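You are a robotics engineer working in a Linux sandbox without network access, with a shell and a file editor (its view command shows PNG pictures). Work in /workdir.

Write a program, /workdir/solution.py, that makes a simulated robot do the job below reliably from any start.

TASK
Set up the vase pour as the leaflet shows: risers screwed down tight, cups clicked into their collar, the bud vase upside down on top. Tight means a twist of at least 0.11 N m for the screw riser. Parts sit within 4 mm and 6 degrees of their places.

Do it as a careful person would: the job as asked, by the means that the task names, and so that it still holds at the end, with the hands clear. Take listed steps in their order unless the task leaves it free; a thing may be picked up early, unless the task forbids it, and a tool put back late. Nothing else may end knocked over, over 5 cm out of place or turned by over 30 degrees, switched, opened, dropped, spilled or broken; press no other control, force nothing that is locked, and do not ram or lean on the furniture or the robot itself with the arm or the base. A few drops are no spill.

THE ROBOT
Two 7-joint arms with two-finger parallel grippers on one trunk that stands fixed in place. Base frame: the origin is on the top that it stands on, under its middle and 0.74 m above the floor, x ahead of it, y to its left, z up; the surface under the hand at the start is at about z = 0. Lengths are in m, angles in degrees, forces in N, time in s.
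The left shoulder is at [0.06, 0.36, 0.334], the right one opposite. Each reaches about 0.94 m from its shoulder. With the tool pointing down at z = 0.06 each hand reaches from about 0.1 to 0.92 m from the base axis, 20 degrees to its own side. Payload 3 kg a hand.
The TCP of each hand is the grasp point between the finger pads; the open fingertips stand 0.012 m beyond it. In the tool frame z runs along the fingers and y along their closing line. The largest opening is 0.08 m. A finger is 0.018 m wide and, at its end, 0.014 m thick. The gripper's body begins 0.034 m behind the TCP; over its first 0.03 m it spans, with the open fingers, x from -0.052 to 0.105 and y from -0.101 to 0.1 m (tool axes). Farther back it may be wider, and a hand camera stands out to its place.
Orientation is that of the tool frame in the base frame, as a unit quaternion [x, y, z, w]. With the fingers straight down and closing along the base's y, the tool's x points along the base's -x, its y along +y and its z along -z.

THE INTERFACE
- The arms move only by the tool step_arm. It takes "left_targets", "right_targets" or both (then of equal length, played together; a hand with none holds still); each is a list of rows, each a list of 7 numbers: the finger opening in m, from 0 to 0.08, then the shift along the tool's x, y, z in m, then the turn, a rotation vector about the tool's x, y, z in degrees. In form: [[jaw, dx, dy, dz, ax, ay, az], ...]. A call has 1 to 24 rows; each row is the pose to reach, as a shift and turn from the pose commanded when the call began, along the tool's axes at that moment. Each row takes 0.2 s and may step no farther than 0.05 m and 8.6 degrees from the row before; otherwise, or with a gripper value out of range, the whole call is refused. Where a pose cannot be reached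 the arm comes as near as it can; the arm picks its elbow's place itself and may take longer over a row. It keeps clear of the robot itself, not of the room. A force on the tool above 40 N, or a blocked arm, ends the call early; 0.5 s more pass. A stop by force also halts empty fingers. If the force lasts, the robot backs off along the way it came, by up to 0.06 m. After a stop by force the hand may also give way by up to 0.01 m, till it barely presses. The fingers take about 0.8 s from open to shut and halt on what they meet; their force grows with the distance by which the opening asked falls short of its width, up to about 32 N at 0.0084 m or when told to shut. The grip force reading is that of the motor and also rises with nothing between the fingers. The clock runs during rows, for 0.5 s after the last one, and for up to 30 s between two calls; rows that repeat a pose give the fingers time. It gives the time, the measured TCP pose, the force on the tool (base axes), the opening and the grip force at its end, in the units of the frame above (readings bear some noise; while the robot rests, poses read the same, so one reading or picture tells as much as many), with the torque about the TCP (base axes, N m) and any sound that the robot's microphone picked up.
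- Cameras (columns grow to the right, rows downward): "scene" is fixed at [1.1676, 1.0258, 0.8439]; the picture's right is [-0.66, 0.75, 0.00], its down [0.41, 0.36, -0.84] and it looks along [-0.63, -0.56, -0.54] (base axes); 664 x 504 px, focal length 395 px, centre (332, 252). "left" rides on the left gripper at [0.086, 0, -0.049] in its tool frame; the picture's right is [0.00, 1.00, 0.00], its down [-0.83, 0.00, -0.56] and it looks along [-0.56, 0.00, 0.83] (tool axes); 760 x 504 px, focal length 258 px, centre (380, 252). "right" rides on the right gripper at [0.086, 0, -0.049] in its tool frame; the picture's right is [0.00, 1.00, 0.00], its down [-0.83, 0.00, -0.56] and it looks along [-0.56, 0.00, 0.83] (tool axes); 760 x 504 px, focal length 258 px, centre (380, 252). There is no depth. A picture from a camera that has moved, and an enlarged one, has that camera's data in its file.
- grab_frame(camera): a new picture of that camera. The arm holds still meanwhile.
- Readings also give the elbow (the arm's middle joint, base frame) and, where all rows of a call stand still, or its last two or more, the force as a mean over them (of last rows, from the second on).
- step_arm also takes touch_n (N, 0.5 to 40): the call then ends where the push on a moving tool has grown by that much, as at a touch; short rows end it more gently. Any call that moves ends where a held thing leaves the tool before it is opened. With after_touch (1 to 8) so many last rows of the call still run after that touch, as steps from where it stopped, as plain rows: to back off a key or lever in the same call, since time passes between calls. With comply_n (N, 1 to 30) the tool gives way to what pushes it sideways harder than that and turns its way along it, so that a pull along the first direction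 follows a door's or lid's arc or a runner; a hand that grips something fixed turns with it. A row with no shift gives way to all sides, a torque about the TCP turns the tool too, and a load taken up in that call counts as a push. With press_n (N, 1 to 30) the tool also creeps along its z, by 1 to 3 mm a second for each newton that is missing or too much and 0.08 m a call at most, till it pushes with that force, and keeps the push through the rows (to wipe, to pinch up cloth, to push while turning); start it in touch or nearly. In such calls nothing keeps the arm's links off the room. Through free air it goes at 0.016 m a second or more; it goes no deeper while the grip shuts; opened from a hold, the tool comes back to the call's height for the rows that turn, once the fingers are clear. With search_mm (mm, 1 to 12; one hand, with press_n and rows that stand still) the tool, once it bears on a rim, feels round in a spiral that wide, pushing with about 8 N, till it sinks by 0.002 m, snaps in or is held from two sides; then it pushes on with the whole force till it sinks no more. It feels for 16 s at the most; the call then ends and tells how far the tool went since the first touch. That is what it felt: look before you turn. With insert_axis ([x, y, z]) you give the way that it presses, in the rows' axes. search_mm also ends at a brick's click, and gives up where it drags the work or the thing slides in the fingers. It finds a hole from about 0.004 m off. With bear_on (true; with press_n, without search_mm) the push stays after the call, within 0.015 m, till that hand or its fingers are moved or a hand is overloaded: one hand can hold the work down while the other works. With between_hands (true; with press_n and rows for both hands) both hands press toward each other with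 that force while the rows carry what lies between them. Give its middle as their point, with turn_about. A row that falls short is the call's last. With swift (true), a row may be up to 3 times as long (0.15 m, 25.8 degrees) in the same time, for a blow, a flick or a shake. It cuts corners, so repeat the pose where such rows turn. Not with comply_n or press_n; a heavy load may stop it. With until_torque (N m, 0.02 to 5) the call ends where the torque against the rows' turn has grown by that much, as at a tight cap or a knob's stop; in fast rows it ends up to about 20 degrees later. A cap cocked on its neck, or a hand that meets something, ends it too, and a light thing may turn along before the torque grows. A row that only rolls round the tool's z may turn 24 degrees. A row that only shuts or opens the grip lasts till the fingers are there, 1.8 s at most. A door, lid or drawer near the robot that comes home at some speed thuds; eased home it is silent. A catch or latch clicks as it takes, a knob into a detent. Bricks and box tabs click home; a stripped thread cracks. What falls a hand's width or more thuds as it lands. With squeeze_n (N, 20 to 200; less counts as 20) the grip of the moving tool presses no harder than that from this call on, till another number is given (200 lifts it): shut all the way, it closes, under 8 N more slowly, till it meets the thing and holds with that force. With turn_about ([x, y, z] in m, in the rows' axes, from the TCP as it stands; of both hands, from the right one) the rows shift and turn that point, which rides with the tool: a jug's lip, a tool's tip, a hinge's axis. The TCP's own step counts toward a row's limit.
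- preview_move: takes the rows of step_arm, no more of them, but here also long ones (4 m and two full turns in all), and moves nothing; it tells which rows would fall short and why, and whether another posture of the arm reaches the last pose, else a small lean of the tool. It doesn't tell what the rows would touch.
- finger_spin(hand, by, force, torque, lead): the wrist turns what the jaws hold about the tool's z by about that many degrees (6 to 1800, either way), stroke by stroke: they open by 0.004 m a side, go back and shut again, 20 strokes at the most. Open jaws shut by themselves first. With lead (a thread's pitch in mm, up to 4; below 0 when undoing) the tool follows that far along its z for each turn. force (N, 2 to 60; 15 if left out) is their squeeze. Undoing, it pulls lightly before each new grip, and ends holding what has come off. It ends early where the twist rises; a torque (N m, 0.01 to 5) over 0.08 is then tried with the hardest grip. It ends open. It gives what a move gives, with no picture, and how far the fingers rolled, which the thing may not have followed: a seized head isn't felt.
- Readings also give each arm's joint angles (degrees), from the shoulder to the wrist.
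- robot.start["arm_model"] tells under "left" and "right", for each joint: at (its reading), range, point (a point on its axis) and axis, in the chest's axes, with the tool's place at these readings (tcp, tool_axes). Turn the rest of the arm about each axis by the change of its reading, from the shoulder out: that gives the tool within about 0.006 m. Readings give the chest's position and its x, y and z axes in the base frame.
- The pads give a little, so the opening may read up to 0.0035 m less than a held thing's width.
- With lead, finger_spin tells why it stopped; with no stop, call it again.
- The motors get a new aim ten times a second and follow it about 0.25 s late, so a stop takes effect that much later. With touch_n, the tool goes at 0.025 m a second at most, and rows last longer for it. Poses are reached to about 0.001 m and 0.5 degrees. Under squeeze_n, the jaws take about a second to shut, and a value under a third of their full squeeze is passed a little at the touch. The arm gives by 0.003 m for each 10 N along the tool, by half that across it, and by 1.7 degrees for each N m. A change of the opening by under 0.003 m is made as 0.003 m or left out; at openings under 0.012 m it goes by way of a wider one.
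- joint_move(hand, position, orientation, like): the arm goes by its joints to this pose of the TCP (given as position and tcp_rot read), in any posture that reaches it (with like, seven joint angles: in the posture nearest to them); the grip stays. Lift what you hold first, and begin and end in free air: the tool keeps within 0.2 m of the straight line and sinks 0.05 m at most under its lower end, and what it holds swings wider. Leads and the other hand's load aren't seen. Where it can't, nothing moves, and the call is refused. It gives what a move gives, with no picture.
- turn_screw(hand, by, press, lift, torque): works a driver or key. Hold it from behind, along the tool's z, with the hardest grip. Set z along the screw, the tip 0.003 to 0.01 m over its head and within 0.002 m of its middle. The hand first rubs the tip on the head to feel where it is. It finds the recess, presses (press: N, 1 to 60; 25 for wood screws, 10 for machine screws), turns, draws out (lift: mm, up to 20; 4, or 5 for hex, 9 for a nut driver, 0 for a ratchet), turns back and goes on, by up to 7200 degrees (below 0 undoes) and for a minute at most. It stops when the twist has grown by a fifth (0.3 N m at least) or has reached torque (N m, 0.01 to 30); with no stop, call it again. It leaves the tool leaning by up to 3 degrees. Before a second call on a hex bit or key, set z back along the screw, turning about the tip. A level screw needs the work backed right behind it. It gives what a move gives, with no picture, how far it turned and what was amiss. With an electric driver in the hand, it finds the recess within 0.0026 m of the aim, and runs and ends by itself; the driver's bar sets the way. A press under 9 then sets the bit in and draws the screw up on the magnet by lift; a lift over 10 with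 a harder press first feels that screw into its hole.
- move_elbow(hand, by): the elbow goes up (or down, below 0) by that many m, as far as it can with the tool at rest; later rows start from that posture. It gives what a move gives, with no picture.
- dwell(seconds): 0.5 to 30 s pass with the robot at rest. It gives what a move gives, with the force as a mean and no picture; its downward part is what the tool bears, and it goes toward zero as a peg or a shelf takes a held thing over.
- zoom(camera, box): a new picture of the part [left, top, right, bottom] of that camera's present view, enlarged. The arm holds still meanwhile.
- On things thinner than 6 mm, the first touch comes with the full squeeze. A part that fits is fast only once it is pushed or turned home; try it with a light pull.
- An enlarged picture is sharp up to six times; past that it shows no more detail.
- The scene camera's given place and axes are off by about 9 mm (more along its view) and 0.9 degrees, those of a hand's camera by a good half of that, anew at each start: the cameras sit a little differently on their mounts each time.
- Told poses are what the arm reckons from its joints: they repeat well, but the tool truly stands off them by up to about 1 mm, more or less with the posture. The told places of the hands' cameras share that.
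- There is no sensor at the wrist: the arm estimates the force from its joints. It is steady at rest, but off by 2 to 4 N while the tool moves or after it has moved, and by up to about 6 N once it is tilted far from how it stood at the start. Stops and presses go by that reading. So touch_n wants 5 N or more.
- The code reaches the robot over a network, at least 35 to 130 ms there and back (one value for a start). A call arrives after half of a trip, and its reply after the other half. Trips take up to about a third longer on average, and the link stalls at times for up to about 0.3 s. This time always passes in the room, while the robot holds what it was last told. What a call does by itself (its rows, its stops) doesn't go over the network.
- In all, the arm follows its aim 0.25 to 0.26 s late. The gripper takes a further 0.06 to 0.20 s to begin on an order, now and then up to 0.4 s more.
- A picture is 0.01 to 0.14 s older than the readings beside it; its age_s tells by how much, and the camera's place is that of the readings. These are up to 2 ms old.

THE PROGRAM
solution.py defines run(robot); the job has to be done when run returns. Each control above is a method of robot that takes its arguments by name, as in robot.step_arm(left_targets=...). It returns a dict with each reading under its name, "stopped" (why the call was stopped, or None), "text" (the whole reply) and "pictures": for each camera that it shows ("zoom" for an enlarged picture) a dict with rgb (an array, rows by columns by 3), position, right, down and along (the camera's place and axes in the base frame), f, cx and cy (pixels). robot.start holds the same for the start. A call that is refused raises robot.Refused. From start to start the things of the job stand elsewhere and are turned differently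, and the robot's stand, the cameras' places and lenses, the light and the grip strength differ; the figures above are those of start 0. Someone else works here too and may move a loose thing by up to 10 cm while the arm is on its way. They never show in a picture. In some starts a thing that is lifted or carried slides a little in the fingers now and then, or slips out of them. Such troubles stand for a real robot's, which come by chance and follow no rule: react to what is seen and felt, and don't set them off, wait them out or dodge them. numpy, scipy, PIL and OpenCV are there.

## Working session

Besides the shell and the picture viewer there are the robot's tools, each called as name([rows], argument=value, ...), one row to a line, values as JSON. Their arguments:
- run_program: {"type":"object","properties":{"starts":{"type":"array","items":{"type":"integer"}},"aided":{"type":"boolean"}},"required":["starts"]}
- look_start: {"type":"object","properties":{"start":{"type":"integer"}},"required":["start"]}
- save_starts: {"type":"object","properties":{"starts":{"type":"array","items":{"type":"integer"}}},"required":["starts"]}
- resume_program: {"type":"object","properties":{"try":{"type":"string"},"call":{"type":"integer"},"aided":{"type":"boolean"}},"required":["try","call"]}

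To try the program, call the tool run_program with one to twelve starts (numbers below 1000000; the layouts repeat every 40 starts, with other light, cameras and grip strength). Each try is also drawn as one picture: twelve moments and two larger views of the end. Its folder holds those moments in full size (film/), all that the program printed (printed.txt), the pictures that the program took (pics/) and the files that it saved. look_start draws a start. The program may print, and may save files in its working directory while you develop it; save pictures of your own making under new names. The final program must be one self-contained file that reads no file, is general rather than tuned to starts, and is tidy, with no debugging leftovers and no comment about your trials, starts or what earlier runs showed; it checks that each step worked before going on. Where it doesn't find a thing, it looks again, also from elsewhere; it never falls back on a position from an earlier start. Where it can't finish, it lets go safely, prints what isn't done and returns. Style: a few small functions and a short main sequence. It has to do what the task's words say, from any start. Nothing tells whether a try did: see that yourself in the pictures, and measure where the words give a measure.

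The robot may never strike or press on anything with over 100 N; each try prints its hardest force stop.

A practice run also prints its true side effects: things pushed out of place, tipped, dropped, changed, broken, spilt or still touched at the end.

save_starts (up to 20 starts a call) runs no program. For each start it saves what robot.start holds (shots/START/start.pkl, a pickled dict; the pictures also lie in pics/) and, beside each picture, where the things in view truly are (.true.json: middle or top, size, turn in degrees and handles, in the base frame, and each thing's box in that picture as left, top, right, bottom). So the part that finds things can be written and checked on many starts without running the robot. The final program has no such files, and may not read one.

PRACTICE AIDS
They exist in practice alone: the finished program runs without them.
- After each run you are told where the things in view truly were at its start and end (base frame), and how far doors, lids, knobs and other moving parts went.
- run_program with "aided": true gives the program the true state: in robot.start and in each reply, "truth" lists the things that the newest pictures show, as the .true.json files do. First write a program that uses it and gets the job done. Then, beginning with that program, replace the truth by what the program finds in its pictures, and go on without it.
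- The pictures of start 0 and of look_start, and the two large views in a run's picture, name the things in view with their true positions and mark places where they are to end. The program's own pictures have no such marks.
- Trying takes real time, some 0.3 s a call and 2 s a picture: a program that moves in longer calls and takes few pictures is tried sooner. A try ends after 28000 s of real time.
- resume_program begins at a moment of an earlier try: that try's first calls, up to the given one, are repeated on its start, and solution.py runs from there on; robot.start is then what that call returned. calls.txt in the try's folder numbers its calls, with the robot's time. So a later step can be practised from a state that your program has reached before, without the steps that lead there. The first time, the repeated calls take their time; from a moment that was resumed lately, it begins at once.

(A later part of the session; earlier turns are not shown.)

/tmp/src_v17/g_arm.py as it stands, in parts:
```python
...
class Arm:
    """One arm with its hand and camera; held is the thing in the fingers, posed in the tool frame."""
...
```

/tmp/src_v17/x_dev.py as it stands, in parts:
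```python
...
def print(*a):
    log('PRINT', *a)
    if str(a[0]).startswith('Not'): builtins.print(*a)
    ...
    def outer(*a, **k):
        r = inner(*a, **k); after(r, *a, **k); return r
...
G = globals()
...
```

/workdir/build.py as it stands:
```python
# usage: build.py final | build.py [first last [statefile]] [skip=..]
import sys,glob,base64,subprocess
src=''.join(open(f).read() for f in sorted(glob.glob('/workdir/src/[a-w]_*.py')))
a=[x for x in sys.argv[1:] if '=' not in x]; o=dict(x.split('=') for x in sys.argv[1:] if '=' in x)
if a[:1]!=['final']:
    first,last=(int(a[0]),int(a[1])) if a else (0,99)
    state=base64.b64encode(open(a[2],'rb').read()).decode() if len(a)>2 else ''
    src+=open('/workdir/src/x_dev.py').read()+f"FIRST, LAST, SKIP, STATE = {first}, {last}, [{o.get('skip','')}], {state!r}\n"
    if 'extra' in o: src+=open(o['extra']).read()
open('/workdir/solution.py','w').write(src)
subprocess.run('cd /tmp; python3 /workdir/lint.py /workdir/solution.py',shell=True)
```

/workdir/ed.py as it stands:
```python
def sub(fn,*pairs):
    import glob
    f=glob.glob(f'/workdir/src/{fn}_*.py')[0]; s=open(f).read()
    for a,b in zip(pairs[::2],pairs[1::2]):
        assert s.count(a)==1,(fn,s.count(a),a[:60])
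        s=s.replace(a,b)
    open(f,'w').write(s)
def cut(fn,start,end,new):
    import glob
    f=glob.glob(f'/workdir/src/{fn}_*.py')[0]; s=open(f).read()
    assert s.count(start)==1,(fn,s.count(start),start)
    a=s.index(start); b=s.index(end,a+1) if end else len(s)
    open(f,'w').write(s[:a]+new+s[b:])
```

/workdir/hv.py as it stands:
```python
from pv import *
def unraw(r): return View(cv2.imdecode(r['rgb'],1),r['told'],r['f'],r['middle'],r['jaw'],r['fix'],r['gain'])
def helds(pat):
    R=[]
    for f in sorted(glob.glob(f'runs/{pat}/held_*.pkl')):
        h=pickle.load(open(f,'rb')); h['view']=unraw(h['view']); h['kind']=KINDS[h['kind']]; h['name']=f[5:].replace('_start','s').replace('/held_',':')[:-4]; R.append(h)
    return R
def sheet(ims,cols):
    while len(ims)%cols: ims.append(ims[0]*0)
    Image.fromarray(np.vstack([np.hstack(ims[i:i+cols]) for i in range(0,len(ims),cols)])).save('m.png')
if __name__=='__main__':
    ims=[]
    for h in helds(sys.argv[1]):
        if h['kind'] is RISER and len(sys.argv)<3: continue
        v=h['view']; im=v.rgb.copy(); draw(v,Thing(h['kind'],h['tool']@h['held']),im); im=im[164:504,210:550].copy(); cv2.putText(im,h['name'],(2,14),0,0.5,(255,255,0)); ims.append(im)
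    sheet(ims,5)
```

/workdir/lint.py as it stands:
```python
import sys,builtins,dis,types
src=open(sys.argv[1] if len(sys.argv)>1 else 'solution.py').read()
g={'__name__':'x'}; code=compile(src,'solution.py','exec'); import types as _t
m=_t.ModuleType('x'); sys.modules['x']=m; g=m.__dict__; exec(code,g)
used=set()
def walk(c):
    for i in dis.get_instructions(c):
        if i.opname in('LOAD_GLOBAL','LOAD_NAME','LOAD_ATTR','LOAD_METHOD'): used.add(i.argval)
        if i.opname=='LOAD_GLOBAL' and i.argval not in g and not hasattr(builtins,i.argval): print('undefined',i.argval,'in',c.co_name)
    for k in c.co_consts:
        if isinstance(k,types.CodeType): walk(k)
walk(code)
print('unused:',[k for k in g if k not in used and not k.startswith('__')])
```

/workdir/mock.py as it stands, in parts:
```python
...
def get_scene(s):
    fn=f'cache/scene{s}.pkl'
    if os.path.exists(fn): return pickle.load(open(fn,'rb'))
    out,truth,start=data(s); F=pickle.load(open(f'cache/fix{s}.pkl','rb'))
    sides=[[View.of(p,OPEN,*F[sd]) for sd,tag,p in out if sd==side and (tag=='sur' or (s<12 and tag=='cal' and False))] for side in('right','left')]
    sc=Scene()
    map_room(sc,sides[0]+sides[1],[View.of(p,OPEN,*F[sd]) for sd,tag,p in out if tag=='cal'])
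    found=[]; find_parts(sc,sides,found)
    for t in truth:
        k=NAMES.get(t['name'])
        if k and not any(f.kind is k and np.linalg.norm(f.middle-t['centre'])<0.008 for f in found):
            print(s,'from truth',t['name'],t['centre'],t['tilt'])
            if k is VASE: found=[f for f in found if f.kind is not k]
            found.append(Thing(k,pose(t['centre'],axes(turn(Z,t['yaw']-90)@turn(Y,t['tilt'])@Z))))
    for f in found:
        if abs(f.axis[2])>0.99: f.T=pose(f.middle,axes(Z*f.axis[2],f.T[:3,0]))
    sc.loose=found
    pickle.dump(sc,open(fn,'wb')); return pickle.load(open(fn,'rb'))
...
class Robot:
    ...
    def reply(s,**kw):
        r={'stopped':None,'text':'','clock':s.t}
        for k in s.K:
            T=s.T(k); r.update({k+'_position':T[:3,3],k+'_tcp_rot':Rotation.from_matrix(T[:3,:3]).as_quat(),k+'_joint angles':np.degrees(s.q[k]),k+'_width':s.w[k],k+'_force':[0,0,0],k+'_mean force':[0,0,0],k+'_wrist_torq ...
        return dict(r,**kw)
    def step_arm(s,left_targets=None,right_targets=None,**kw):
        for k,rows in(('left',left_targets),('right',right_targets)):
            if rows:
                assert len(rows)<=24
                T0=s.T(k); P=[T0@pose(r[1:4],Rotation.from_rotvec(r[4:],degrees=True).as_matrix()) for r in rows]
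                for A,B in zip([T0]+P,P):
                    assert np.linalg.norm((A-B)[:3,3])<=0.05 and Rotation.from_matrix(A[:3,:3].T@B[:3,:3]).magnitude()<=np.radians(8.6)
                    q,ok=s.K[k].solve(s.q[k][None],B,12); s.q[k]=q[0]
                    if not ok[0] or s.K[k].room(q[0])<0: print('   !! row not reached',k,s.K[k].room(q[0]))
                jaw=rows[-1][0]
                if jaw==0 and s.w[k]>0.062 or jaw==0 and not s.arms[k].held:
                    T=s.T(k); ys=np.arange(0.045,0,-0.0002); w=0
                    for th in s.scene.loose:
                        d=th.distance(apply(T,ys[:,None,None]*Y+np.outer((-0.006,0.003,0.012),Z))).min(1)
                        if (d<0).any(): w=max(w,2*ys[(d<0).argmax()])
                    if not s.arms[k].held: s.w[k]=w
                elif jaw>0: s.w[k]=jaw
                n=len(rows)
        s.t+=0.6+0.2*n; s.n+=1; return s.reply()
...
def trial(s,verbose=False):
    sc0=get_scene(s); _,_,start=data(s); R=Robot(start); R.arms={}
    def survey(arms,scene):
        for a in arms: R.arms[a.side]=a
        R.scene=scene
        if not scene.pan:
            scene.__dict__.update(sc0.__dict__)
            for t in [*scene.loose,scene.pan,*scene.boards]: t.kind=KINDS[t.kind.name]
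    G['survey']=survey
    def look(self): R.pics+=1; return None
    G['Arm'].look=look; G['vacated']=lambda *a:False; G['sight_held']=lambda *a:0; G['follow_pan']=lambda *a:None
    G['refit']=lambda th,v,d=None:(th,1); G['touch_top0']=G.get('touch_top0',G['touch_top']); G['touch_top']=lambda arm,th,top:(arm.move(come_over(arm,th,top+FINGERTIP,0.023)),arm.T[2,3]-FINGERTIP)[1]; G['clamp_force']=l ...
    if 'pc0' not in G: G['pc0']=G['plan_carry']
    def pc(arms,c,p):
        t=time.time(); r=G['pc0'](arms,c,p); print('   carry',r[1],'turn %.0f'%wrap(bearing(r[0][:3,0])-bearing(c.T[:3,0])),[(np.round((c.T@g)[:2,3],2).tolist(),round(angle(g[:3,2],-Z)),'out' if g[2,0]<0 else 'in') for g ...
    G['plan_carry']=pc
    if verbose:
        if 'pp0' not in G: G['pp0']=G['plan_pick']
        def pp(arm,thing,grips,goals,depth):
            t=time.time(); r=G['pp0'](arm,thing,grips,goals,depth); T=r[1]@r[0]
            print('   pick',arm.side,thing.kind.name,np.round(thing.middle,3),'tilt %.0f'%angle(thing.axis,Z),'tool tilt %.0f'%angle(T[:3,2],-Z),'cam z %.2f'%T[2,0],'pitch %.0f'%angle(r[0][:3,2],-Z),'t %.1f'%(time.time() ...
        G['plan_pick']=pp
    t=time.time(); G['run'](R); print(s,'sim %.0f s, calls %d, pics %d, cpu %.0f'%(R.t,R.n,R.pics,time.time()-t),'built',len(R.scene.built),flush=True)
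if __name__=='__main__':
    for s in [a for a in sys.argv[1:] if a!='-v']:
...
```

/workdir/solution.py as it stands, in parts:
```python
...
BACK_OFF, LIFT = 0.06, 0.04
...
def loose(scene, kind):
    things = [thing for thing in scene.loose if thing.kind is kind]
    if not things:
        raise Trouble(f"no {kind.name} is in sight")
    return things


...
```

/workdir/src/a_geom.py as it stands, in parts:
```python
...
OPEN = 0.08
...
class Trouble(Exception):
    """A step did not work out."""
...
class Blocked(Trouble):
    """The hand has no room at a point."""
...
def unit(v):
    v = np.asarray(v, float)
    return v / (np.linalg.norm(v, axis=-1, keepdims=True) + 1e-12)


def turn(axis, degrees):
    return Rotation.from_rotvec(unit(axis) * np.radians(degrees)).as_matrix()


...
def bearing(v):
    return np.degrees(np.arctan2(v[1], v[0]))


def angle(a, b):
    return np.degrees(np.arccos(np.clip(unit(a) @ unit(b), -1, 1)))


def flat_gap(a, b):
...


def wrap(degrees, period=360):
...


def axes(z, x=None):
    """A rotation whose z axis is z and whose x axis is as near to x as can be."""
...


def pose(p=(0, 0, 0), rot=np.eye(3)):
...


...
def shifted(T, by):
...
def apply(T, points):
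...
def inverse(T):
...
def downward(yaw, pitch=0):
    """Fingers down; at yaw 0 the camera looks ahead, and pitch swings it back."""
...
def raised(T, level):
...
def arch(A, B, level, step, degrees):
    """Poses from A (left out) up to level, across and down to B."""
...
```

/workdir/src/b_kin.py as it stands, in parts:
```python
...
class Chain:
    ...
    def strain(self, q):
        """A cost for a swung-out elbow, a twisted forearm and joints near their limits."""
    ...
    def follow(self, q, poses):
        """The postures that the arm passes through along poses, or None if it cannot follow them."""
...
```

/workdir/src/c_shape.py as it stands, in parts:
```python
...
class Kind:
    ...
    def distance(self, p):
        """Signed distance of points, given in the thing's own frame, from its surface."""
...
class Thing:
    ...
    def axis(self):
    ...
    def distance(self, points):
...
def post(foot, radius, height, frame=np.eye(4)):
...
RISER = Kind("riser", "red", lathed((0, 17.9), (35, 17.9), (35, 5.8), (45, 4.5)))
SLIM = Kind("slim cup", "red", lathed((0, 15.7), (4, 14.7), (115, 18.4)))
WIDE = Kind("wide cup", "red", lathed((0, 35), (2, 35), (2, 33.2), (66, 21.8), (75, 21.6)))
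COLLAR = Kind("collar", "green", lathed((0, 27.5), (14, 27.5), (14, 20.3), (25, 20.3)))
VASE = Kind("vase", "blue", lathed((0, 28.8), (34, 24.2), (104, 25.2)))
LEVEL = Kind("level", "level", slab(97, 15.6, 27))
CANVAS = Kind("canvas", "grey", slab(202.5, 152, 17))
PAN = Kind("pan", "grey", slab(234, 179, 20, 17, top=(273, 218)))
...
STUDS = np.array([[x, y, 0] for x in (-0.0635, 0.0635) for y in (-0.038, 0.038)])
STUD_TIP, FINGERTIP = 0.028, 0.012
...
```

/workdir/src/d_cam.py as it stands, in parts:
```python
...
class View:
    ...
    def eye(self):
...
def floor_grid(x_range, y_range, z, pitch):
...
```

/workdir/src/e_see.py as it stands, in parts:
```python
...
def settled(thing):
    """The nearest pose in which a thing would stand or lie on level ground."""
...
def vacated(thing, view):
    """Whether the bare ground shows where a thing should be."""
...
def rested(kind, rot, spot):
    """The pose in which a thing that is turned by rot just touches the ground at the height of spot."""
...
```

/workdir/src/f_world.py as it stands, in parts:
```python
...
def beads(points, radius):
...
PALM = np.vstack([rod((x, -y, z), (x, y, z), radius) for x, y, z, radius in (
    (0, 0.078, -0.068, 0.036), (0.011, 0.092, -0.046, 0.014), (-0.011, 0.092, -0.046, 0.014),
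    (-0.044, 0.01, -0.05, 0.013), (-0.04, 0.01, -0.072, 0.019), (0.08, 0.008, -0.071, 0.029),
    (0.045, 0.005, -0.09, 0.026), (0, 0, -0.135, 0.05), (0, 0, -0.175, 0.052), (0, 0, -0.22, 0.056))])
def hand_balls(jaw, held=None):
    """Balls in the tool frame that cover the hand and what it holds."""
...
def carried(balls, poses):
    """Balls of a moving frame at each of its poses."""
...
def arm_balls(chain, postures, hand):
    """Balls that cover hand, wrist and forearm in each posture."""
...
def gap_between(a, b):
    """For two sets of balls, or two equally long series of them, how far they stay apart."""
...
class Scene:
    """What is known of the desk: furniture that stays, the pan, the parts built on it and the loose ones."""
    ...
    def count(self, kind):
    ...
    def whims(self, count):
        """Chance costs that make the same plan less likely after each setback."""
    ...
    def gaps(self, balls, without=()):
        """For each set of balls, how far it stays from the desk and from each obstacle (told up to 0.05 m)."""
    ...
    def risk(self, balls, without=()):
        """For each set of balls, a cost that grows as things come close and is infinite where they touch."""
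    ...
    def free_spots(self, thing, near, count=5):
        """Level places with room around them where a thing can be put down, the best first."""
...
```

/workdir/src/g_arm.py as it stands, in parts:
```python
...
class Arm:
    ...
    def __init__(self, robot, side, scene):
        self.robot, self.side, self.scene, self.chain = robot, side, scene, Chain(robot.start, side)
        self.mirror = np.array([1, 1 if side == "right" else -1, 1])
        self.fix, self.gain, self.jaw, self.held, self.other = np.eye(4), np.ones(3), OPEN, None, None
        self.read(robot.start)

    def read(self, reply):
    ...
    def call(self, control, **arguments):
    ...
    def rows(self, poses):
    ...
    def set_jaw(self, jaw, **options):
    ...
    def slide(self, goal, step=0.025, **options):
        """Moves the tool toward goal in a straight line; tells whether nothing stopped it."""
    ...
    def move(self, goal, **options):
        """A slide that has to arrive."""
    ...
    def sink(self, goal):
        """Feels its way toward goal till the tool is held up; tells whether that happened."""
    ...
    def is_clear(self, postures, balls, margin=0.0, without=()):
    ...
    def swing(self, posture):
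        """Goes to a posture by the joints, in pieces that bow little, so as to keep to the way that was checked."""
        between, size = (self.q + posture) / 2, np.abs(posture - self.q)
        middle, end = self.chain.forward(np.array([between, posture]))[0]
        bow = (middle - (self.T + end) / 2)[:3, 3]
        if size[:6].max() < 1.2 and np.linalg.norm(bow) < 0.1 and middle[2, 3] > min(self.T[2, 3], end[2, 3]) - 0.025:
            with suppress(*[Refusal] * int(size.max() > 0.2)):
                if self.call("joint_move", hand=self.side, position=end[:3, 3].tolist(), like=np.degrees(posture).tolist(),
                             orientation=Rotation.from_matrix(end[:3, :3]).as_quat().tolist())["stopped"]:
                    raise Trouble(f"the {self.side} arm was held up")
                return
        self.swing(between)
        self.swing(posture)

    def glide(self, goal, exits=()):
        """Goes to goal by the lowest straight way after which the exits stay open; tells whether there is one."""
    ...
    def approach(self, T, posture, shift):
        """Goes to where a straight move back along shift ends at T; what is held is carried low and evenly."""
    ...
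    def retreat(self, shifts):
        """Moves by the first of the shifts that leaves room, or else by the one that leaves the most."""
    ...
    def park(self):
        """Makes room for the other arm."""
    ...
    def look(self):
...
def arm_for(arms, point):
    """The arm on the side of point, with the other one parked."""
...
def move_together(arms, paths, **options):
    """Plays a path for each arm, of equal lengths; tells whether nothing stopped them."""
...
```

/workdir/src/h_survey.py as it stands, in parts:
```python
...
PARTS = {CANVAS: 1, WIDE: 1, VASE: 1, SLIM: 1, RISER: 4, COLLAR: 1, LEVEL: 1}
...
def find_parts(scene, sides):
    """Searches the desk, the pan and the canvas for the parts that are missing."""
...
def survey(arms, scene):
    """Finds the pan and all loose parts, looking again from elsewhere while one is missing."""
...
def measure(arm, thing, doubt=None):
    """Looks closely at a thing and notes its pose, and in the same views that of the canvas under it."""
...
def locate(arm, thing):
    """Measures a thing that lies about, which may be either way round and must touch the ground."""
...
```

```bash
cd /workdir && cat t16.py t17.py; python3 -c "
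from PIL import Image
import glob
print(glob.glob('runs/017_start14/held*'))"
```

```text
from hv import *
ims=[]
for h in helds('017*'):
    if h['kind'] is not RISER: continue
    v=h['view']; im=np.clip(v.rgb*v.gain*1.3,0,255).astype(np.uint8); im=cv2.resize(im[290:480,285:475],None,fx=1.4,fy=1.4,interpolation=cv2.INTER_CUBIC); cv2.putText(im,h['name'],(2,14),0,0.5,(255,255,0)); ims.append(im)
sheet(ims,6)
from pv import *
from hv import sheet
ims=[]
for d in sorted(glob.glob('runs/017*')):
    g=grabs(d); st=state(d); cs=sorted(g); last={}
    for l in open(d+'/log.txt'):
        m=re.match(r'^(\d+)\|\d+ refit (.*?) \[(.*?)\] tilt (\S+) yaw (\S+)',l)
        if m: last[m[2]]=Thing(KINDS[m[2]],pose(np.array(m[3].split(),float)/1000,axes(turn(Z,float(m[5]))@turn(Y,float(m[4]))@Z) if KINDS[m[2]].round else turn(Z,float(m[5]))))
        m=re.match(r'^(\d+)\|\d+ plan \w+ (.*?) tool',l)
        if m:
            c=[c for c in cs if c>int(m[1])][0]; th=last[m[2]]; v=view(g[c],st,min(0.08,2*th.kind.half[1]+0.015))
            core=apply(th.T,0.7*th.kind.skin); bare=v.clear&(v.masks['wood']|v.masks['grey'])&1-v.masks[th.kind.paint]
            s=v.sample(bare,core).mean()
            im=np.clip(v.rgb*v.gain,0,255).astype(np.uint8)
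            for ct in cv2.findContours(v.masks[th.kind.paint],cv2.RETR_LIST,cv2.CHAIN_APPROX_NONE)[0]: cv2.polylines(im,[ct],True,(0,255,0),1)
            u=v.project(th.middle).astype(int); im=im[max(u[1]-90,0):,max(u[0]-90,0):][:180,:180].copy(); cv2.putText(im,'%s:%d %.2f'%(d[14:],c,s),(2,14),0,0.5,(255,255,0)); ims.append(cv2.resize(im,(180,180)))
sheet(ims,9)
['runs/017_start14/held_574.pkl', 'runs/017_start14/held_387.pkl', 'runs/017_start14/held_174.pkl', 'runs/017_start14/held_117.pkl', 'runs/017_start14/held_055.pkl', 'runs/017_start14/held_483.pkl', 'runs/017_start14/held_082.pkl', 'runs/017_start14/held_141.pkl', 'runs/017_start14/held_234.pkl', 'runs/017_start14/held_371.pkl', 'runs/017_start14/held_459.pkl', 'runs/017_start14/held_346.pkl', 'runs/017_start14/held_418.pkl', 'runs/017_start14/held_201.pkl', 'runs/017_start14/held_258.pkl', 'runs/017_start14/held_533.pkl']
```

```bash
cd /workdir && cat > src/i_handle.py <<'EOF'


# ---------------------------------------------------------------- picking and placing

# Heights above a part's foot at which it is gripped from its top, and from its side.
END_GRIP = {RISER: 0.022, SLIM: 0.095, WIDE: 0.058, COLLAR: 0.0245, VASE: 0.085, LEVEL: 0.016}
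SIDE_GRIPS = {RISER: (0.022, 0.027), SLIM: (0.07, 0.085, 0.1), WIDE: (0.025, 0.045), COLLAR: (0.008,),
              VASE: (0.059, 0.074, 0.044), LEVEL: (0.016,)}
STANDING_TILTS = {RISER: (0, 8, -8, 16, -16)}
HOVER = 0.02


def grip_at(kind, height, pitch, short=0.003):
    """The tool in a thing's frame, a little short of its axis at height; at pitch 0 it comes from the thing's top."""
    return pose(Z * (height - kind.height / 2), downward(0, pitch)) @ pose(-Z * short)


def side_grips(kind):
    """Grips across a thing's axis, each with its cost; shallow ones and those from foot to top come last."""
    pitches = np.arange(-180, 180, 7.5)
    grips = [(grip_at(kind, height, pitch), 0.2 * rank) for rank, height in enumerate(SIDE_GRIPS[kind]) for pitch in pitches]
    grips += [(grip_at(kind, SIDE_GRIPS[kind][0], pitch, 0.007), 1.5) for pitch in (75, 90, 105, -75, -90, -105)]
    if kind is LEVEL:
        grips += [(pose(rot=turn(X, 90)) @ grip_at(kind, kind.height / 2, pitch, 0.012), 1) for pitch in pitches]
    return grips + [(pose(X * 0.003, axes(-X, side * Y)), 2.5) for side in (-1, 1) if kind is RISER]


def grips_for(thing):
    """The grips that suit the way a thing rests, each with its cost."""
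    kind = thing.kind
    if thing.axis[2] < 0.9:
        return side_grips(kind)
    from_top = [(grip_at(kind, END_GRIP[kind], pitch), abs(pitch) / 12) for pitch in (0, 10, -10, 20, -20, 30, -30)]
    return from_top + [(grip, cost + 2) for grip, cost in side_grips(kind)[::2]]


def opening(kind, grip):
    return min(OPEN, np.ptp(kind.skin @ grip[:3, 1]) + 0.015)


def squeeze(kind):
    return 200 if kind in (RISER, LEVEL) else 20


def like_frames(kind, T):
    """The frames in which a thing fills the same room as in T, each at no cost."""
    T = pose(T[:3, 3], axes(T[:3, 2], Z + 0.001 * X)) if kind.round else T
    return [(T @ pose(rot=turn(Z, a)), 0) for a in range(0, 360, 15 if kind.round else 180)]


def resting_frames(kind, spots, tilts):
    """Frames in which a thing touches the ground at one of the spots, with a cost for leaning."""
    if not spots:
        raise Trouble(f"no free spot for the {kind.name}")
    return [(rested(kind, turn(Z, yaw) @ turn(Y, tilt), spot), 0.1 * rank + (wrap(tilt, 90) / 12) ** 2)
            for rank, spot in enumerate(spots) for yaw in range(0, 360, 30) for tilt in tilts]


def ranked(arm, frames, grip, balls, without=()):
    """The frames in which the hand has room for a grip, each after its cost, the cheapest first."""
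    tools = np.array([T for T, _ in frames]) @ grip
    slant, rise = np.abs(tools[:, 2, 1]), tools[:, 2, 2]
    outward = unit((tools[:, :3, 3] - arm.chain.points[0]) * (X + Y))
    cost = [cost for _, cost in frames] + np.arccos(np.clip(-rise, -1, 1)) ** 2 + 4 * slant + arm.scene.whims(len(frames))
    cost += np.sum((0.15 * tools[:, :3, 0] - 0.5 * tools[:, :3, 2]) * outward, 1)
    palms = carried(PALM, tools)
    possible = np.flatnonzero((slant < 0.4) & (rise < 0.4) & np.all(palms[..., 2] > palms[..., 3], 1))
    if len(possible):
        cost[possible] += arm.scene.risk(carried(balls, tools[possible]), without)
    return sorted(((cost[k], frames[k][0]) for k in possible if np.isfinite(cost[k])), key=lambda pair: pair[0])


def best_reachable(arm, options, grip, balls, lift, without=()):
    """Cost, frame and posture of the best of the ranked frames that the arm can come to and leave."""
    best = np.inf, None, None
    for cost, frame in options[:16]:
        if cost + 0.4 < best[0]:
            tool = frame @ grip
            posture = arm.posture(tool, balls, (-BACK_OFF * tool[:3, 2], lift * Z), without=without)
            if posture is not None and cost + arm.chain.strain(posture) < best[0]:
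                best = cost + arm.chain.strain(posture), frame, posture
    return best


def plan_pick(arm, thing, goals, depth):
    """The grip, frame and posture with which the arm best takes a thing to bring it to one of the goals."""
    frames, grips, plans, best = like_frames(thing.kind, thing.T), grips_for(thing), [], (np.inf,)
    for grip, cost in grips:
        balls = hand_balls(opening(thing.kind, grip))
        picks = ranked(arm, frames, grip, balls)
        puts = picks and ranked(arm, goals, grip, balls, [thing])
        if puts:
            plans.append((cost + picks[0][0] + puts[0][0], cost, grip, balls, picks, puts))
    for bound, cost, grip, balls, picks, puts in sorted(plans, key=lambda plan: plan[0])[:20]:
        if bound + 0.6 < best[0]:
            pick_cost, frame, posture = best_reachable(arm, picks, grip, balls, LIFT, [thing])
            if pick_cost < np.inf:
                cost += pick_cost + best_reachable(arm, puts, grip, balls, depth + HOVER, [thing])[0]
                best = (cost, grip, frame, posture) if cost < best[0] else best
    if best[0] == np.inf:
        at_goal = not any(ranked(arm, goals, grip, hand_balls(opening(thing.kind, grip)), [thing]) for grip, _ in grips)
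        raise Blocked(f"no room to handle the {thing.kind.name}", goals[0][0][:3, 3] if at_goal else thing.middle)
    return best[1:]


def plan_put(arm, goals, depth):
    """The goal and posture that the arm best takes the held thing to, without turning it more than need be."""
    grip, now = inverse(arm.held.T), arm.T @ arm.held.T
    balls = hand_balls(opening(arm.held.kind, grip))
    goals = [(T, cost + 0.2 * Rotation.from_matrix(now[:3, :3].T @ T[:3, :3]).magnitude() ** 2) for T, cost in goals]
    cost, goal, posture = best_reachable(arm, ranked(arm, goals, grip, balls), grip, balls, depth + HOVER)
    if cost == np.inf:
        raise Blocked(f"no room for the hand at the {arm.held.kind.name}'s place", goals[0][0][:3, 3])
    return goal, posture


def reach_for(arm, thing, tool, posture):
    """Brings the open fingers round a thing, after a last look that it is still there."""
    arm.set_jaw(opening(thing.kind, inverse(thing.T) @ tool))
    arm.approach(tool, posture, -BACK_OFF * tool[:3, 2])
    if vacated(thing, arm.look()):
        raise Trouble(f"the {thing.kind.name} has moved")
    arm.move(tool, touch_n=8)


def close_on(arm, held):
    """Shuts the fingers on a thing that is posed in the tool frame, and checks their opening."""
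    arm.set_jaw(0, squeeze_n=squeeze(held.kind))
    if abs(held.distance(Y * arm.width / 2 + np.outer((-0.006, 0.003, 0.012), Z)).min()) > 0.005:
        raise Trouble(f"the fingers did not close on the {held.kind.name} as they should")


def pick(arm, thing, goals, depth=0.0):
    """Takes up a loose thing in a way that suits the goals; gives the view of it in the fingers."""
    grip, frame, posture = plan_pick(arm, thing, goals, depth)
    reach_for(arm, thing, frame @ grip, posture)
    held = Thing(thing.kind, inverse(grip))
    close_on(arm, held)
    arm.held, arm.grasp = held, (held, arm.look())
    arm.scene.loose.remove(thing)
    arm.move(shifted(arm.T, LIFT * Z), step=0.012)


def sight_held(arm, view):
    """Notes how the held thing sits between the pads; gives by how far that differs from before."""
    return 0


def hover(arm, goals, depth=0.0, base=None):
    """Carries the held thing over the best of the goals; gives the tool pose that puts it there."""
    for _ in range(4):
        goal, posture = plan_put(arm, goals, depth)
        arm.approach(goal @ inverse(arm.held.T), posture, Z * (depth + HOVER))
        view = arm.look()
        if base and vacated(base, view):
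            raise Trouble(f"the {base.kind.name} has moved")
        if sight_held(arm, view) < 0.004:
            return goal @ inverse(arm.held.T)
    raise Trouble(f"the {arm.held.kind.name} keeps sliding in the fingers")


def touch_down(arm, tool):
    """Lowers the held thing till it bears; gives how far above tool that was."""
    arm.sink(shifted(tool, -Z * 0.008))
    return arm.T[2, 3] - tool[2, 3]


def let_go(arm):
    """Opens the fingers, draws them back and notes the thing as loose."""
    held, arm.held = arm.held, None
    thing = Thing(held.kind, arm.T @ held.T)
    arm.set_jaw(opening(held.kind, inverse(held.T)))
    arm.scene.loose.append(thing)
    back_off(arm)
    return thing


def back_off(arm):
    arm.retreat([-BACK_OFF * arm.T[:3, 2], BACK_OFF * unit(Z - arm.T[:3, 2]), BACK_OFF * Z])


def put_down(arm, goals):
    tool = hover(arm, goals)
    arm.move(shifted(tool, Z * 0.012), step=0.01)
    touch_down(arm, tool)
    thing = let_go(arm)
    thing.T = settled(thing)
    return thing


def shift_to_spot(arm, thing, tilts):
    """Sets a thing down on a free spot, with its axis at one of the tilts from upright."""
    spots = arm.scene.free_spots(thing, (2 * thing.middle + arm.scene.pan.middle) / 3)
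    goals = resting_frames(thing.kind, spots, tilts)
    pick(arm, thing, goals)
    return put_down(arm, goals)


def turn_over(arm, thing):
    """Sets a thing down a quarter turn nearer to standing on its foot."""
    far = thing.axis[2] < -0.7 or (thing.kind is LEVEL and abs(thing.T[2, 1]) > 0.7)
    return shift_to_spot(arm, thing, (90, -90) if far else STANDING_TILTS.get(thing.kind, (0,)))


def make_room(arms, scene, point):
    """Moves the loose thing that most crowds a point to a free spot, the same way up."""
    things = [thing for thing in scene.loose if thing.kind is not CANVAS and thing.distance(point) < 0.2
              and all(flat_gap(thing.middle, spot) > 0.015 for spot in scene.cleared)]
    for thing in sorted(things, key=lambda thing: thing.distance(point) - thing.middle[2]):
        arm = arm_for(arms, thing.middle)
        tilt = 90 * round(angle(locate(arm, thing).axis, Z) / 90)
        with suppress(Blocked):
            return scene.cleared.append(shift_to_spot(arm, thing, {tilt, -tilt % 360}).middle)
    raise Trouble("nothing can be moved out of the way")


def come_over(arm, thing, height, jaw):
    """Brings the fingers, pointing down, over a standing thing; gives the tool pose at height above its foot."""
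    grip, balls = grip_at(thing.kind, height, 0, 0), hand_balls(jaw)
    frames = like_frames(thing.kind, pose(thing.middle, axes(Z, thing.T[:3, 0])))
    frames = [(T, 0.2 * np.radians(angle((T @ grip)[:3, 0], arm.T[:3, 0])) ** 2) for T, _ in frames]
    _, frame, posture = best_reachable(arm, ranked(arm, frames, grip, balls, [thing]), grip, balls, LIFT, [thing])
    if frame is None:
        raise Blocked(f"no room over the {thing.kind.name}", thing.middle)
    arm.set_jaw(jaw)
    arm.approach(frame @ grip, posture, Z * 0.035)
    return frame @ grip
EOF
cat > src/j_canvas.py <<'EOF'


# ---------------------------------------------------------------- carrying the canvas by two corners

CORNER_JAW, CORNER_OPEN = 0.04, 0.056
CANVAS_BALLS = beads(floor_grid((-0.092, 0.093), (-0.069, 0.07), 0, 0.023).reshape(-1, 3), 0.0085)


def corner_grips(corner):
    """Tool poses in the canvas's frame with the fingers astride a corner, each with its cost."""
    outward = unit(corner)
    edge = CANVAS.half * (corner - Z) - outward * CORNER_JAW / 2
    return [(pose(edge + Z * up, downward(bearing(outward), lean)) @ pose((-0.009, 0, -finger), turn(Z, spin)),
             (abs(lean - 15) / 20) ** 2 + 400 * up)
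            for up, finger in ((0, 0.005), (0.005, 0.012)) for lean in (15, 5, 25, 35, -5) for spin in (0, 180)]


def corner_plans(arm, canvas, corner, path):
    """Cost, grip, first posture and body of the ways in which an arm can hold a corner along a path."""
    balls, plans = hand_balls(CORNER_OPEN), []
    for grip, cost in corner_grips(corner):
        if (cost < 2 or not plans) and arm.scene.risk(carried(balls, path[[0, -1]] @ grip), [canvas]).max() < np.inf:
            for posture in arm.chain.postures(canvas.T @ grip):
                postures = arm.chain.follow(posture, path @ grip)
                if postures is not None and arm.is_clear(postures, balls, without=[canvas]):
                    body = arm_balls(arm.chain, postures[::3], PALM[::3])
                    plans.append((cost + arm.chain.strain(postures).max() + arm.scene.whims(1)[0], grip, posture, body))
    return plans


def plan_carry(arms, canvas, place):
    """The goal, the carrying height, and each arm's grip and posture that keep the arms farthest from trouble."""
    for height in (0.09, 0.115, 0.145):
        options = []
        for (goal, _), (a, b) in product(like_frames(CANVAS, place), product((-1, 1), repeat=2)):
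            corner, path = a * X + b * Y, arch(canvas.T, goal, height, 0.02, 5)
            if (canvas.T[:3, :3] @ corner)[1] < 0 and arms[0].scene.gaps(carried(CANVAS_BALLS, path[2:-2]), [canvas]).min() > 0.008:
                for right, left in product(*(corner_plans(arm, canvas, side * corner, path) for arm, side in zip(arms, (1, -1)))):
                    gap = gap_between(right[3], left[3]).min()
                    if gap > 0.01:
                        options.append((right[0] + left[0] + 0.1 / gap, goal, height, (right[1:3], left[1:3])))
        if options:
            return min(options, key=lambda option: option[0])[1:]
    raise Blocked("no room to carry the canvas", canvas.middle)


def set_jaws(arms, jaw, **options):
    for arm in arms:
        arm.jaw = jaw
    move_together(arms, [[arm.T] * 2 for arm in arms], **options)


def clamped(arms):
    return all(abs(arm.width - CORNER_JAW) < 0.013 for arm in arms)


def clamp(arms, canvas, holds):
    """Brings the fingers astride two opposite corners and shuts them, so that the canvas is wedged between the hands."""
    for arm in arms:
        arm.park()
    for arm, (grip, posture) in zip(arms[::-1], holds[::-1]):
        arm.set_jaw(CORNER_OPEN)
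        arm.approach(canvas.T @ grip, posture, BACK_OFF * Z)
    if any(vacated(canvas, arm.look()) for arm in arms):
        raise Trouble("the canvas has moved")
    for arm, (grip, _) in zip(arms, holds):
        arm.move(canvas.T @ grip, touch_n=8)
    set_jaws(arms, 0, squeeze_n=20)
    if not clamped(arms):
        raise Trouble("the fingers did not close on the canvas's corners")


def held_canvas(arms, grips):
    """The canvas's pose as the hands give it; the deeper a corner sits, the wider those fingers stand."""
    frames = [arm.T @ inverse(grip) for arm, grip in zip(arms, grips)]
    have, want = (arms[1].T - arms[0].T)[:3, 3], frames[0][:3, :3] @ (grips[1] - grips[0])[:3, 3]
    inward = frames[0][:3, :3] @ unit(np.sign(grips[1][:3, 3]) * (X + Y))
    middle = (frames[0] + frames[1])[:3, 3] / 2 + inward * (arms[1].width - arms[0].width) / 4 * clamped(arms)
    return pose(middle, turn(Z, bearing(have) - bearing(want)) @ frames[0][:3, :3])


def carry(arms, grips, goal, height=0.0, step=0.015, **options):
    """Takes the clamped canvas to goal by way of height; tells whether nothing stopped it."""
    now = held_canvas(arms, grips)
    poses = arch(now, goal, height, step, 4)
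    return move_together(arms, [poses @ inverse(now) @ arm.T for arm in arms], **options)


def let_down(arms, grips, level):
    """Lowers the canvas till it bears, at most to level."""
    for _ in range(8):
        now = held_canvas(arms, grips)
        if carry(arms, grips, shifted(now, Z * (level - now[2, 3])), step=0.002, touch_n=5):
            return
        if now[2, 3] - held_canvas(arms, grips)[2, 3] < 0.001:
            return


def lay_canvas(arms, canvas, place):
    """Carries the canvas to its place and lets it down there."""
    goal, height, holds = plan_carry(arms, canvas, place)
    grips, above = [grip for grip, _ in holds], shifted(goal, Z * 0.018)
    clamp(arms, canvas, holds)
    try:
        if not (carry(arms, grips, above, height) and clamped(arms) and carry(arms, grips, above)):
            raise Trouble("the canvas did not get to its place")
    finally:
        if clamped(arms):
            let_down(arms, grips, goal[2, 3] - 0.005)
        canvas.T = held_canvas(arms, grips)
        set_jaws(arms, CORNER_OPEN)
        for arm in arms:
            arm.retreat([BACK_OFF * Z, -BACK_OFF * arm.T[:3, 2]])
EOF
cat > src/k_job.py <<'EOF'


# ---------------------------------------------------------------- the steps of the leaflet

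# What each part sits on, the height of its middle when it is set there, and how deep it then is in or over its seat.
SEATS = {RISER: (PAN, 0.0425, 0.008), CANVAS: (PAN, 0.056, 0), LEVEL: (CANVAS, 0.0785, 0), WIDE: (CANVAS, 0.1025, 0),
         COLLAR: (WIDE, 0.1435, 0.009), SLIM: (COLLAR, 0.202, 0.011), VASE: (COLLAR, 0.214, 0.0965)}
LEVEL_OFFSET, RISER_BODY, TIGHT_TOP = -0.08, 0.036, 0.0485
THREAD_PITCH, TIGHT = 1.25, 0.25
MOST_TURNS, MOST_SETBACKS = 45, 9


def place_of(scene, kind):
    """Where the next part of a kind belongs."""
    pan, (base, height, _) = scene.pan, SEATS[kind]
    if base is PAN:
        spot = apply(pan.T, STUDS[scene.count(RISER)]) if kind is RISER else pan.middle
    elif base is CANVAS:
        spot = (pan.middle + scene.part(CANVAS).middle) / 2 + pan.T[:3, 0] * LEVEL_OFFSET * (kind is LEVEL)
    else:
        spot = scene.part(base).middle
    return pose(spot * (X + Y) + Z * height, pan.T[:3, :3] @ turn(Z, 90 * (kind is LEVEL)))


def in_place(scene, thing, gap, degrees, rise=0.005):
    place = place_of(scene, thing.kind)
    twist = 0 if thing.kind.round else abs(wrap(angle(thing.T[:3, 0], place[:3, 0]), 180))
    return (flat_gap(thing.middle, place[:3, 3]) < gap and abs(thing.middle[2] - place[2, 3]) < rise
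            and max(angle(thing.axis, Z), twist) < degrees)


def choose(scene, kind):
    """The loose part of a kind that is nearest to done or else has most room; if none shows, its place is looked at."""
    def merit(thing):
        others = [other for other in [*scene.loose, *scene.fixed] if other is not thing]
        room = min(other.distance(thing.skin).min() for other in others)
        return in_place(scene, thing, 0.006, 15, 0.015) + (scene.pan.distance(thing.middle) < 0.03) / 2 + room + scene.whims(1)[0] / 10

    if not any(thing.kind is kind for thing in scene.loose):
        scene.loose.append(Thing(kind, place_of(scene, kind)))
    return max((thing for thing in scene.loose if thing.kind is kind), key=merit)


def keep_free(scene, room, thing):
    """No other loose thing may reach into the room."""
    for other in scene.loose:
        if other is not thing and min(room.distance(other.skin).min(), other.distance(room.skin).min()) < 0.003:
            raise Blocked(f"the {other.kind.name} is in the way", other.middle)


def seat(arm, tool, depth):
    """Lowers the held part to its place, feeling round for the seat if it bears on a rim, and lets go there."""
    name, slack, above = arm.held.kind.name, min(0.6 * depth, 0.008) or 0.01, shifted(tool, Z * (depth + 0.012))
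    arm.move(above, step=0.01)
    short = touch_down(arm, tool)
    if depth and short > slack:
        arm.call("step_arm", **arm.rows([arm.T] * 3), press_n=8, search_mm=4, insert_axis=(-arm.T[2, :3]).tolist())
        short = touch_down(arm, shifted(arm.T, Z * (tool - arm.T)[2, 3]))
    if not -0.006 < short < slack:
        arm.slide(raised(arm.T, above[2, 3]), step=0.01)
        raise Trouble(f"the {name} did not find its seat")
    return let_go(arm)


def bring(arms, scene, kind):
    """Takes a part to its place, turning it over on the way if need be; gives the arm and the part."""
    thing, (base, _, depth) = choose(scene, kind), SEATS[kind]
    for _ in range(4):
        arm = arm_for(arms, thing.middle)
        measure(arm, scene.pan if base is CANVAS else scene.part(base))
        if in_place(scene, locate(arm, thing), 0.004 if depth else 0.015, 8, 0.015 if kind is RISER else 0.005):
            return arm, thing
        place = place_of(scene, kind)
        keep_free(scene, Thing(kind, place), thing)
        try:
            pick(arm, thing, like_frames(kind, place), depth)
        except Blocked:
            if thing.axis[2] > 0.9:
                raise
            thing = turn_over(arm, thing)
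        else:
            return arm, seat(arm, hover(arm, like_frames(kind, place), depth, scene.part(base)), depth)
    raise Trouble(f"the {kind.name} does not stay upright")


def feel_top(arm, thing, top):
    """Sets the fingertips on the face of a thing that is top above its foot; gives that face's height."""
    tool = come_over(arm, thing, top + FINGERTIP, 0.023)
    arm.move(shifted(tool, Z * 0.012))
    if not arm.sink(shifted(tool, -Z * 0.008)):
        raise Trouble(f"the fingertips did not meet the {thing.kind.name}")
    return arm.T[2, 3] - FINGERTIP


def screw_down(arm, riser):
    """Turns a riser that sits on its stud till the twist rises, and feels that it is down on the nut."""
    keep_free(arm.scene, post(riser.middle * (X + Y) + Z * 0.068, 0.125, 0.2), riser)
    arm.move(come_over(arm, riser, END_GRIP[RISER] + 0.003, 0.052), touch_n=8)
    tight = any("twist" in (arm.call("finger_spin", hand=arm.side, by=1200, torque=TIGHT, lead=THREAD_PITCH)["stopped"] or "")
                for _ in range(4))
    arm.jaw = arm.width
    back_off(arm)
    riser.T = pose(riser.middle * (X + Y) + Z * (TIGHT_TOP - RISER_BODY + RISER.height / 2))
    top = feel_top(arm, riser, RISER_BODY)
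    back_off(arm)
    if not tight or abs(top - TIGHT_TOP) > 0.0025:
        raise Trouble("the riser is not tight on its nut")


def press_home(arm, thing):
    """Pushes on the top of a part that sits in its seat, harder and harder, till it snaps in."""
    seated = SEATS[thing.kind][1] + thing.kind.height / 2
    top, snapped = feel_top(arm, thing, thing.kind.height), False
    rest = arm.T
    for _ in range(8 if top < seated + 0.004 else 0):
        reply = arm.call("step_arm", **arm.rows([shifted(arm.T, -Z * 0.003)] * 3))
        snapped = "snap" in reply["text"]
        if snapped or reply["stopped"]:
            break
    arm.slide(shifted(arm.T, Z * 0.03), step=0.005)
    arm.move(shifted(rest, Z * BACK_OFF))
    if not snapped and top > seated:
        raise Trouble(f"the {thing.kind.name} did not click")


def centre(arm, thing, target):
    """Shifts a standing part, with all that is clicked to it, till it is seen over target; tells whether it is."""
    for attempt in range(3):
        measure(arm, thing)
        twist = 0 if thing.kind.round else wrap(bearing(target[:3, 0]) - bearing(thing.T[:3, 0]), 180)
        if flat_gap(thing.middle, target[:3, 3]) < 0.0022 + 0.0005 * attempt and abs(twist) < 3:
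            return thing.axis[2] > 0.99
        jaw = opening(thing.kind, np.eye(4))
        tool = come_over(arm, thing, END_GRIP[thing.kind] + 0.003, jaw)
        goal = pose(target[:3, 3] * (X + Y) + Z * tool[2, 3], turn(Z, twist) @ tool[:3, :3])
        arm.move(tool, touch_n=8)
        close_on(arm, Thing(thing.kind, inverse(tool) @ thing.T))
        for stop in (arm.T, goal):
            arm.move(shifted(stop, Z * 0.003), step=0.003)
        touch_down(arm, goal)
        arm.set_jaw(jaw)
        for part in [thing, arm.scene.part(WIDE)] if thing.kind is COLLAR else [thing]:
            part.T = goal @ inverse(tool) @ part.T
        back_off(arm)
    return False


def fit_riser(arms, scene, kind):
    arm, riser = bring(arms, scene, kind)
    screw_down(arm, riser)
    return riser


def fit_canvas(arms, scene, kind):
    canvas = choose(scene, kind)
    for _ in range(4):
        measure(arm_for(arms, scene.pan.middle), scene.pan)
        measure(arm_for(arms, canvas.middle), canvas)
        if in_place(scene, canvas, 0.0035, 2.5, 0.004):
            return canvas
        keep_free(scene, Thing(kind, place_of(scene, kind)), canvas)
        lay_canvas(arms, canvas, place_of(scene, kind))
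    raise Trouble("the canvas does not lie flat on the risers")


def stand_on_canvas(arms, scene, kind):
    arm, thing = bring(arms, scene, kind)
    if not centre(arm, thing, place_of(scene, kind)):
        raise Trouble(f"the {kind.name} does not stand in its place")
    return thing


def click_on(arms, scene, kind):
    arm, thing = bring(arms, scene, kind)
    press_home(arm, thing)
    thing.T = place_of(scene, kind)
    if kind is COLLAR and not centre(arm, thing, place_of(scene, WIDE)):
        raise Trouble("the collar does not sit over the middle of the canvas")
    return thing


def cap_with_vase(arms, scene, kind):
    arm, vase = bring(arms, scene, kind)
    measure(arm, vase)
    if not in_place(scene, vase, 0.005, 8):
        raise Trouble("the vase does not sit straight over the slim cup")
    return vase


STEPS = {RISER: fit_riser, CANVAS: fit_canvas, LEVEL: stand_on_canvas, WIDE: stand_on_canvas,
         COLLAR: click_on, SLIM: click_on, VASE: cap_with_vase}


def left_to_do(scene):
    return [kind for kind in STEPS for _ in range(PARTS[kind] - scene.count(kind))]


def free_hands(arms, scene):
    """Puts down what is held and draws the fingers back from whatever they are near."""
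    for arm in arms:
        if arm.held:
            arm.retreat([LIFT * Z])
            put_down(arm, resting_frames(arm.held.kind, scene.free_spots(arm.held, arm.T[:3, 3]), (0, 90, -90, 180)))
        elif not arm.is_clear(arm.q[None], hand_balls(OPEN), 0.015):
            arm.set_jaw(max(arm.jaw, min(OPEN, arm.width + 0.015)))
            back_off(arm)


def do_next(arms, scene, trouble):
    """Sorts out the last trouble, if any, and builds in the next part."""
    if isinstance(trouble, Blocked) and not any(arm.held for arm in arms):
        make_room(arms, scene, trouble.point)
    elif trouble or not scene.pan:
        free_hands(arms, scene)
        survey(arms, scene)
    kind = left_to_do(scene)[0]
    part = STEPS[kind](arms, scene, kind)
    scene.loose.remove(part)
    scene.built.append(part)


def run(robot):
    scene, trouble = Scene(), None
    arms = [Arm(robot, side, scene) for side in ("right", "left")]
    arms[0].other, arms[1].other = arms[::-1]
    for _ in range(MOST_TURNS):
        if left_to_do(scene) and scene.setbacks < MOST_SETBACKS:
            try:
                do_next(arms, scene, trouble)
                trouble, scene.setbacks = None, 0
            except Trouble as latest:
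                trouble, scene.setbacks = latest, scene.setbacks + 1
                print("Setback:", trouble)
    with suppress(Trouble):
        free_hands(arms, scene)
        for arm in arms:
            arm.park()
    if left_to_do(scene):
        print("Not done:", ", ".join(kind.name for kind in left_to_do(scene)))
EOF
python3 - <<'EOF'
from ed import *
sub('g','''        if size[:6].max() < 1.2 and np.linalg.norm(bow) < 0.1 and middle[2, 3] > min(self.T[2, 3], end[2, 3]) - 0.025:
            with suppress(*[Refusal] * int(size.max() > 0.2)):
                if self.call("joint_move", hand=self.side, position=end[:3, 3].tolist(), like=np.degrees(posture).tolist(),
                             orientation=Rotation.from_matrix(end[:3, :3]).as_quat().tolist())["stopped"]:
                    raise Trouble(f"the {self.side} arm was held up")
                return
''','''        if size[:6].max() < 1.2 and np.linalg.norm(bow) < 0.1 and middle[2, 3] > min(self.T[2, 3], end[2, 3]) - 0.025:
            try:
                if self.call("joint_move", hand=self.side, position=end[:3, 3].tolist(), like=np.degrees(posture).tolist(),
                             orientation=Rotation.from_matrix(end[:3, :3]).as_quat().tolist())["stopped"]:
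                    raise Trouble(f"the {self.side} arm was held up")
                return
            except Refusal:
                if size.max() < 0.2:
                    raise
''','''self.fix, self.gain, self.jaw, self.held, self.other = np.eye(4), np.ones(3), OPEN, None, None''','''self.fix, self.gain, self.jaw = np.eye(4), np.ones(3), OPEN
        self.held = self.grasp = self.other = None''')
EOF
python3 build.py final; cat dev.py; ls cache | head -50
```

```text
unused: ['run']
import pickle,glob,time,sys,os
def load(*names):
    g=sys._getframe(1).f_globals
    for n in names:
        f=glob.glob(f'/workdir/src/{n}_*.py')[0]
        exec(compile(open(f).read(),f,'exec'),g)
def data(s):
    f=sorted(glob.glob(f'/workdir/runs/*_start{s}/views.pkl'))[-1]
    return pickle.load(open(f,'rb'))
fix0.pkl
fix1.pkl
fix10.pkl
fix11.pkl
fix12.pkl
fix13.pkl
fix14.pkl
fix15.pkl
fix16.pkl
fix2.pkl
fix3.pkl
fix4.pkl
fix5.pkl
fix6.pkl
fix7.pkl
fix8.pkl
fix9.pkl
scene0.pkl
scene1.pkl
scene10.pkl
scene11.pkl
scene12.pkl
scene13.pkl
scene14.pkl
scene15.pkl
scene16.pkl
scene2.pkl
scene3.pkl
scene4.pkl
scene5.pkl
scene6.pkl
scene7.pkl
scene8.pkl
scene9.pkl
```

```bash
cd /workdir && rm cache/scene*.pkl && python3 - <<'EOF'
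s=open('mock.py').read()
s=s.replace("found=[]; find_parts(sc,sides,found)","find_parts(sc,sides); found=sc.loose")
s=s.replace("axes(turn(Z,t['yaw']-90)@turn(Y,t['tilt'])@Z))))","axes(turn(Z,t['yaw']-90)@turn(Y,t['tilt'])@Z*(-1 if k is VASE else 1)))))")
s=s.replace("r={'stopped':None,'text':'','clock':s.t}","r={'stopped':None,'text':'snap','clock':s.t}")
s=s.replace("for th in s.scene.loose:\n                        d=","for th in s.scene.loose+s.scene.built[4:]:\n                        d=")
s=s.replace("if not s.arms[k].held: s.w[k]=w","if not s.arms[k].held: s.w[k]=0.04 if left_targets and right_targets else w")
a=s.index("    G['refit']="); b=s.index("    if 'pc0' not in G")
s=s[:a]+"""    G['refit']=lambda th,v,d=None:(th,1); G['lacks_vial']=lambda *a:False; G['outline']=lambda *a:None; G['fit']=lambda th,*a:th
    def sink(self,goal): self.slide(shifted(goal,Z*0.008),step=0.002); return True
    G['Arm'].sink=sink
    G['let_down']=lambda arms,grips,level:G['carry'](arms,grips,shifted(G['held_canvas'](arms,grips),-Z*0.018))
"""+s[b:]
s=s.replace("def pp(arm,thing,grips,goals,depth):","def pp(arm,thing,goals,depth):").replace("G['pp0'](arm,thing,grips,goals,depth)","G['pp0'](arm,thing,goals,depth)")
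s=s.replace("    if verbose:\n","""    if verbose:
        if 'gl0' not in G: G['gl0']=G['Arm'].glide
        def gl(self,goal,exits=()):
            top=[0]; mv=self.move
            def move(T,**k): top[0]=max(top[0],T[2,3]); mv(T,**k)
            self.move=move; t=time.time(); r=G['gl0'](self,goal,exits); del self.move; print('      glide',r,'top %.3f goal %.3f tilt %.0f t %.1f'%(top[0],goal[2,3],angle(goal[:3,2],-Z),time.time()-t)); return r
        G['Arm'].glide=gl
""")
open('mock.py','w').write(s)
EOF
time python3 mock.py 14 -v
```

```text
   pick right riser [ 0.533 -0.313  0.027] tilt 91 tool tilt 16 cam z -0.28 pitch 75 t 0.8
      glide True top 0.061 goal 0.061 tilt 59 t 0.0
   pick right riser [ 0.465 -0.325  0.032] tilt 0 tool tilt 0 cam z -0.00 pitch 0 t 0.4
      glide True top 0.090 goal 0.073 tilt 0 t 0.1
   pick right riser [ 0.628 -0.438  0.027] tilt 86 tool tilt 50 cam z 0.72 pitch 38 t 1.0
      glide True top 0.110 goal 0.077 tilt 37 t 0.2
   pick right riser [ 0.63  -0.298  0.028] tilt 87 tool tilt 49 cam z 0.76 pitch 38 t 0.3
      glide True top 0.090 goal 0.072 tilt 37 t 0.1
   pick right riser [ 0.624 -0.368  0.028] tilt 87 tool tilt 49 cam z 0.76 pitch 38 t 0.3
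      glide True top 0.110 goal 0.072 tilt 37 t 0.2
   carry 0.09 turn 90 [([0.57, 0.16], 15, 'out'), ([0.7, 0.35], 15, 'out')] t 6
   pick right level [ 0.698 -0.223  0.022] tilt 0 tool tilt 0 cam z 0.00 pitch 0 t 0.1
      glide False top 0.000 goal 0.104 tilt 0 t 0.2
   pick left wide cup [0.447 0.194 0.046] tilt 0 tool tilt 0 cam z -0.00 pitch 0 t 0.3
      glide True top 0.195 goal 0.146 tilt 0 t 0.2
   pick right collar [ 0.49  -0.414  0.021] tilt 0 tool tilt 0 cam z -0.00 pitch 0 t 0.2
      glide False top 0.000 goal 0.187 tilt 0 t 0.4
   pick right slim cup [ 0.497 -0.22   0.026] tilt 88 tool tilt 21 cam z 0.35 pitch 67 t 0.7
      glide True top 0.280 goal 0.247 tilt 67 t 0.3
   pick left vase [0.477 0.355 0.061] tilt 180 tool tilt 90 cam z 1.00 pitch 90 t 1.5
      glide False top 0.000 goal 0.323 tilt 90 t 0.1
14 sim 1144 s, calls 289, pics 88, cpu 23 built 10
real	0m31.062s
user	0m30.720s
sys	0m0.291s
```

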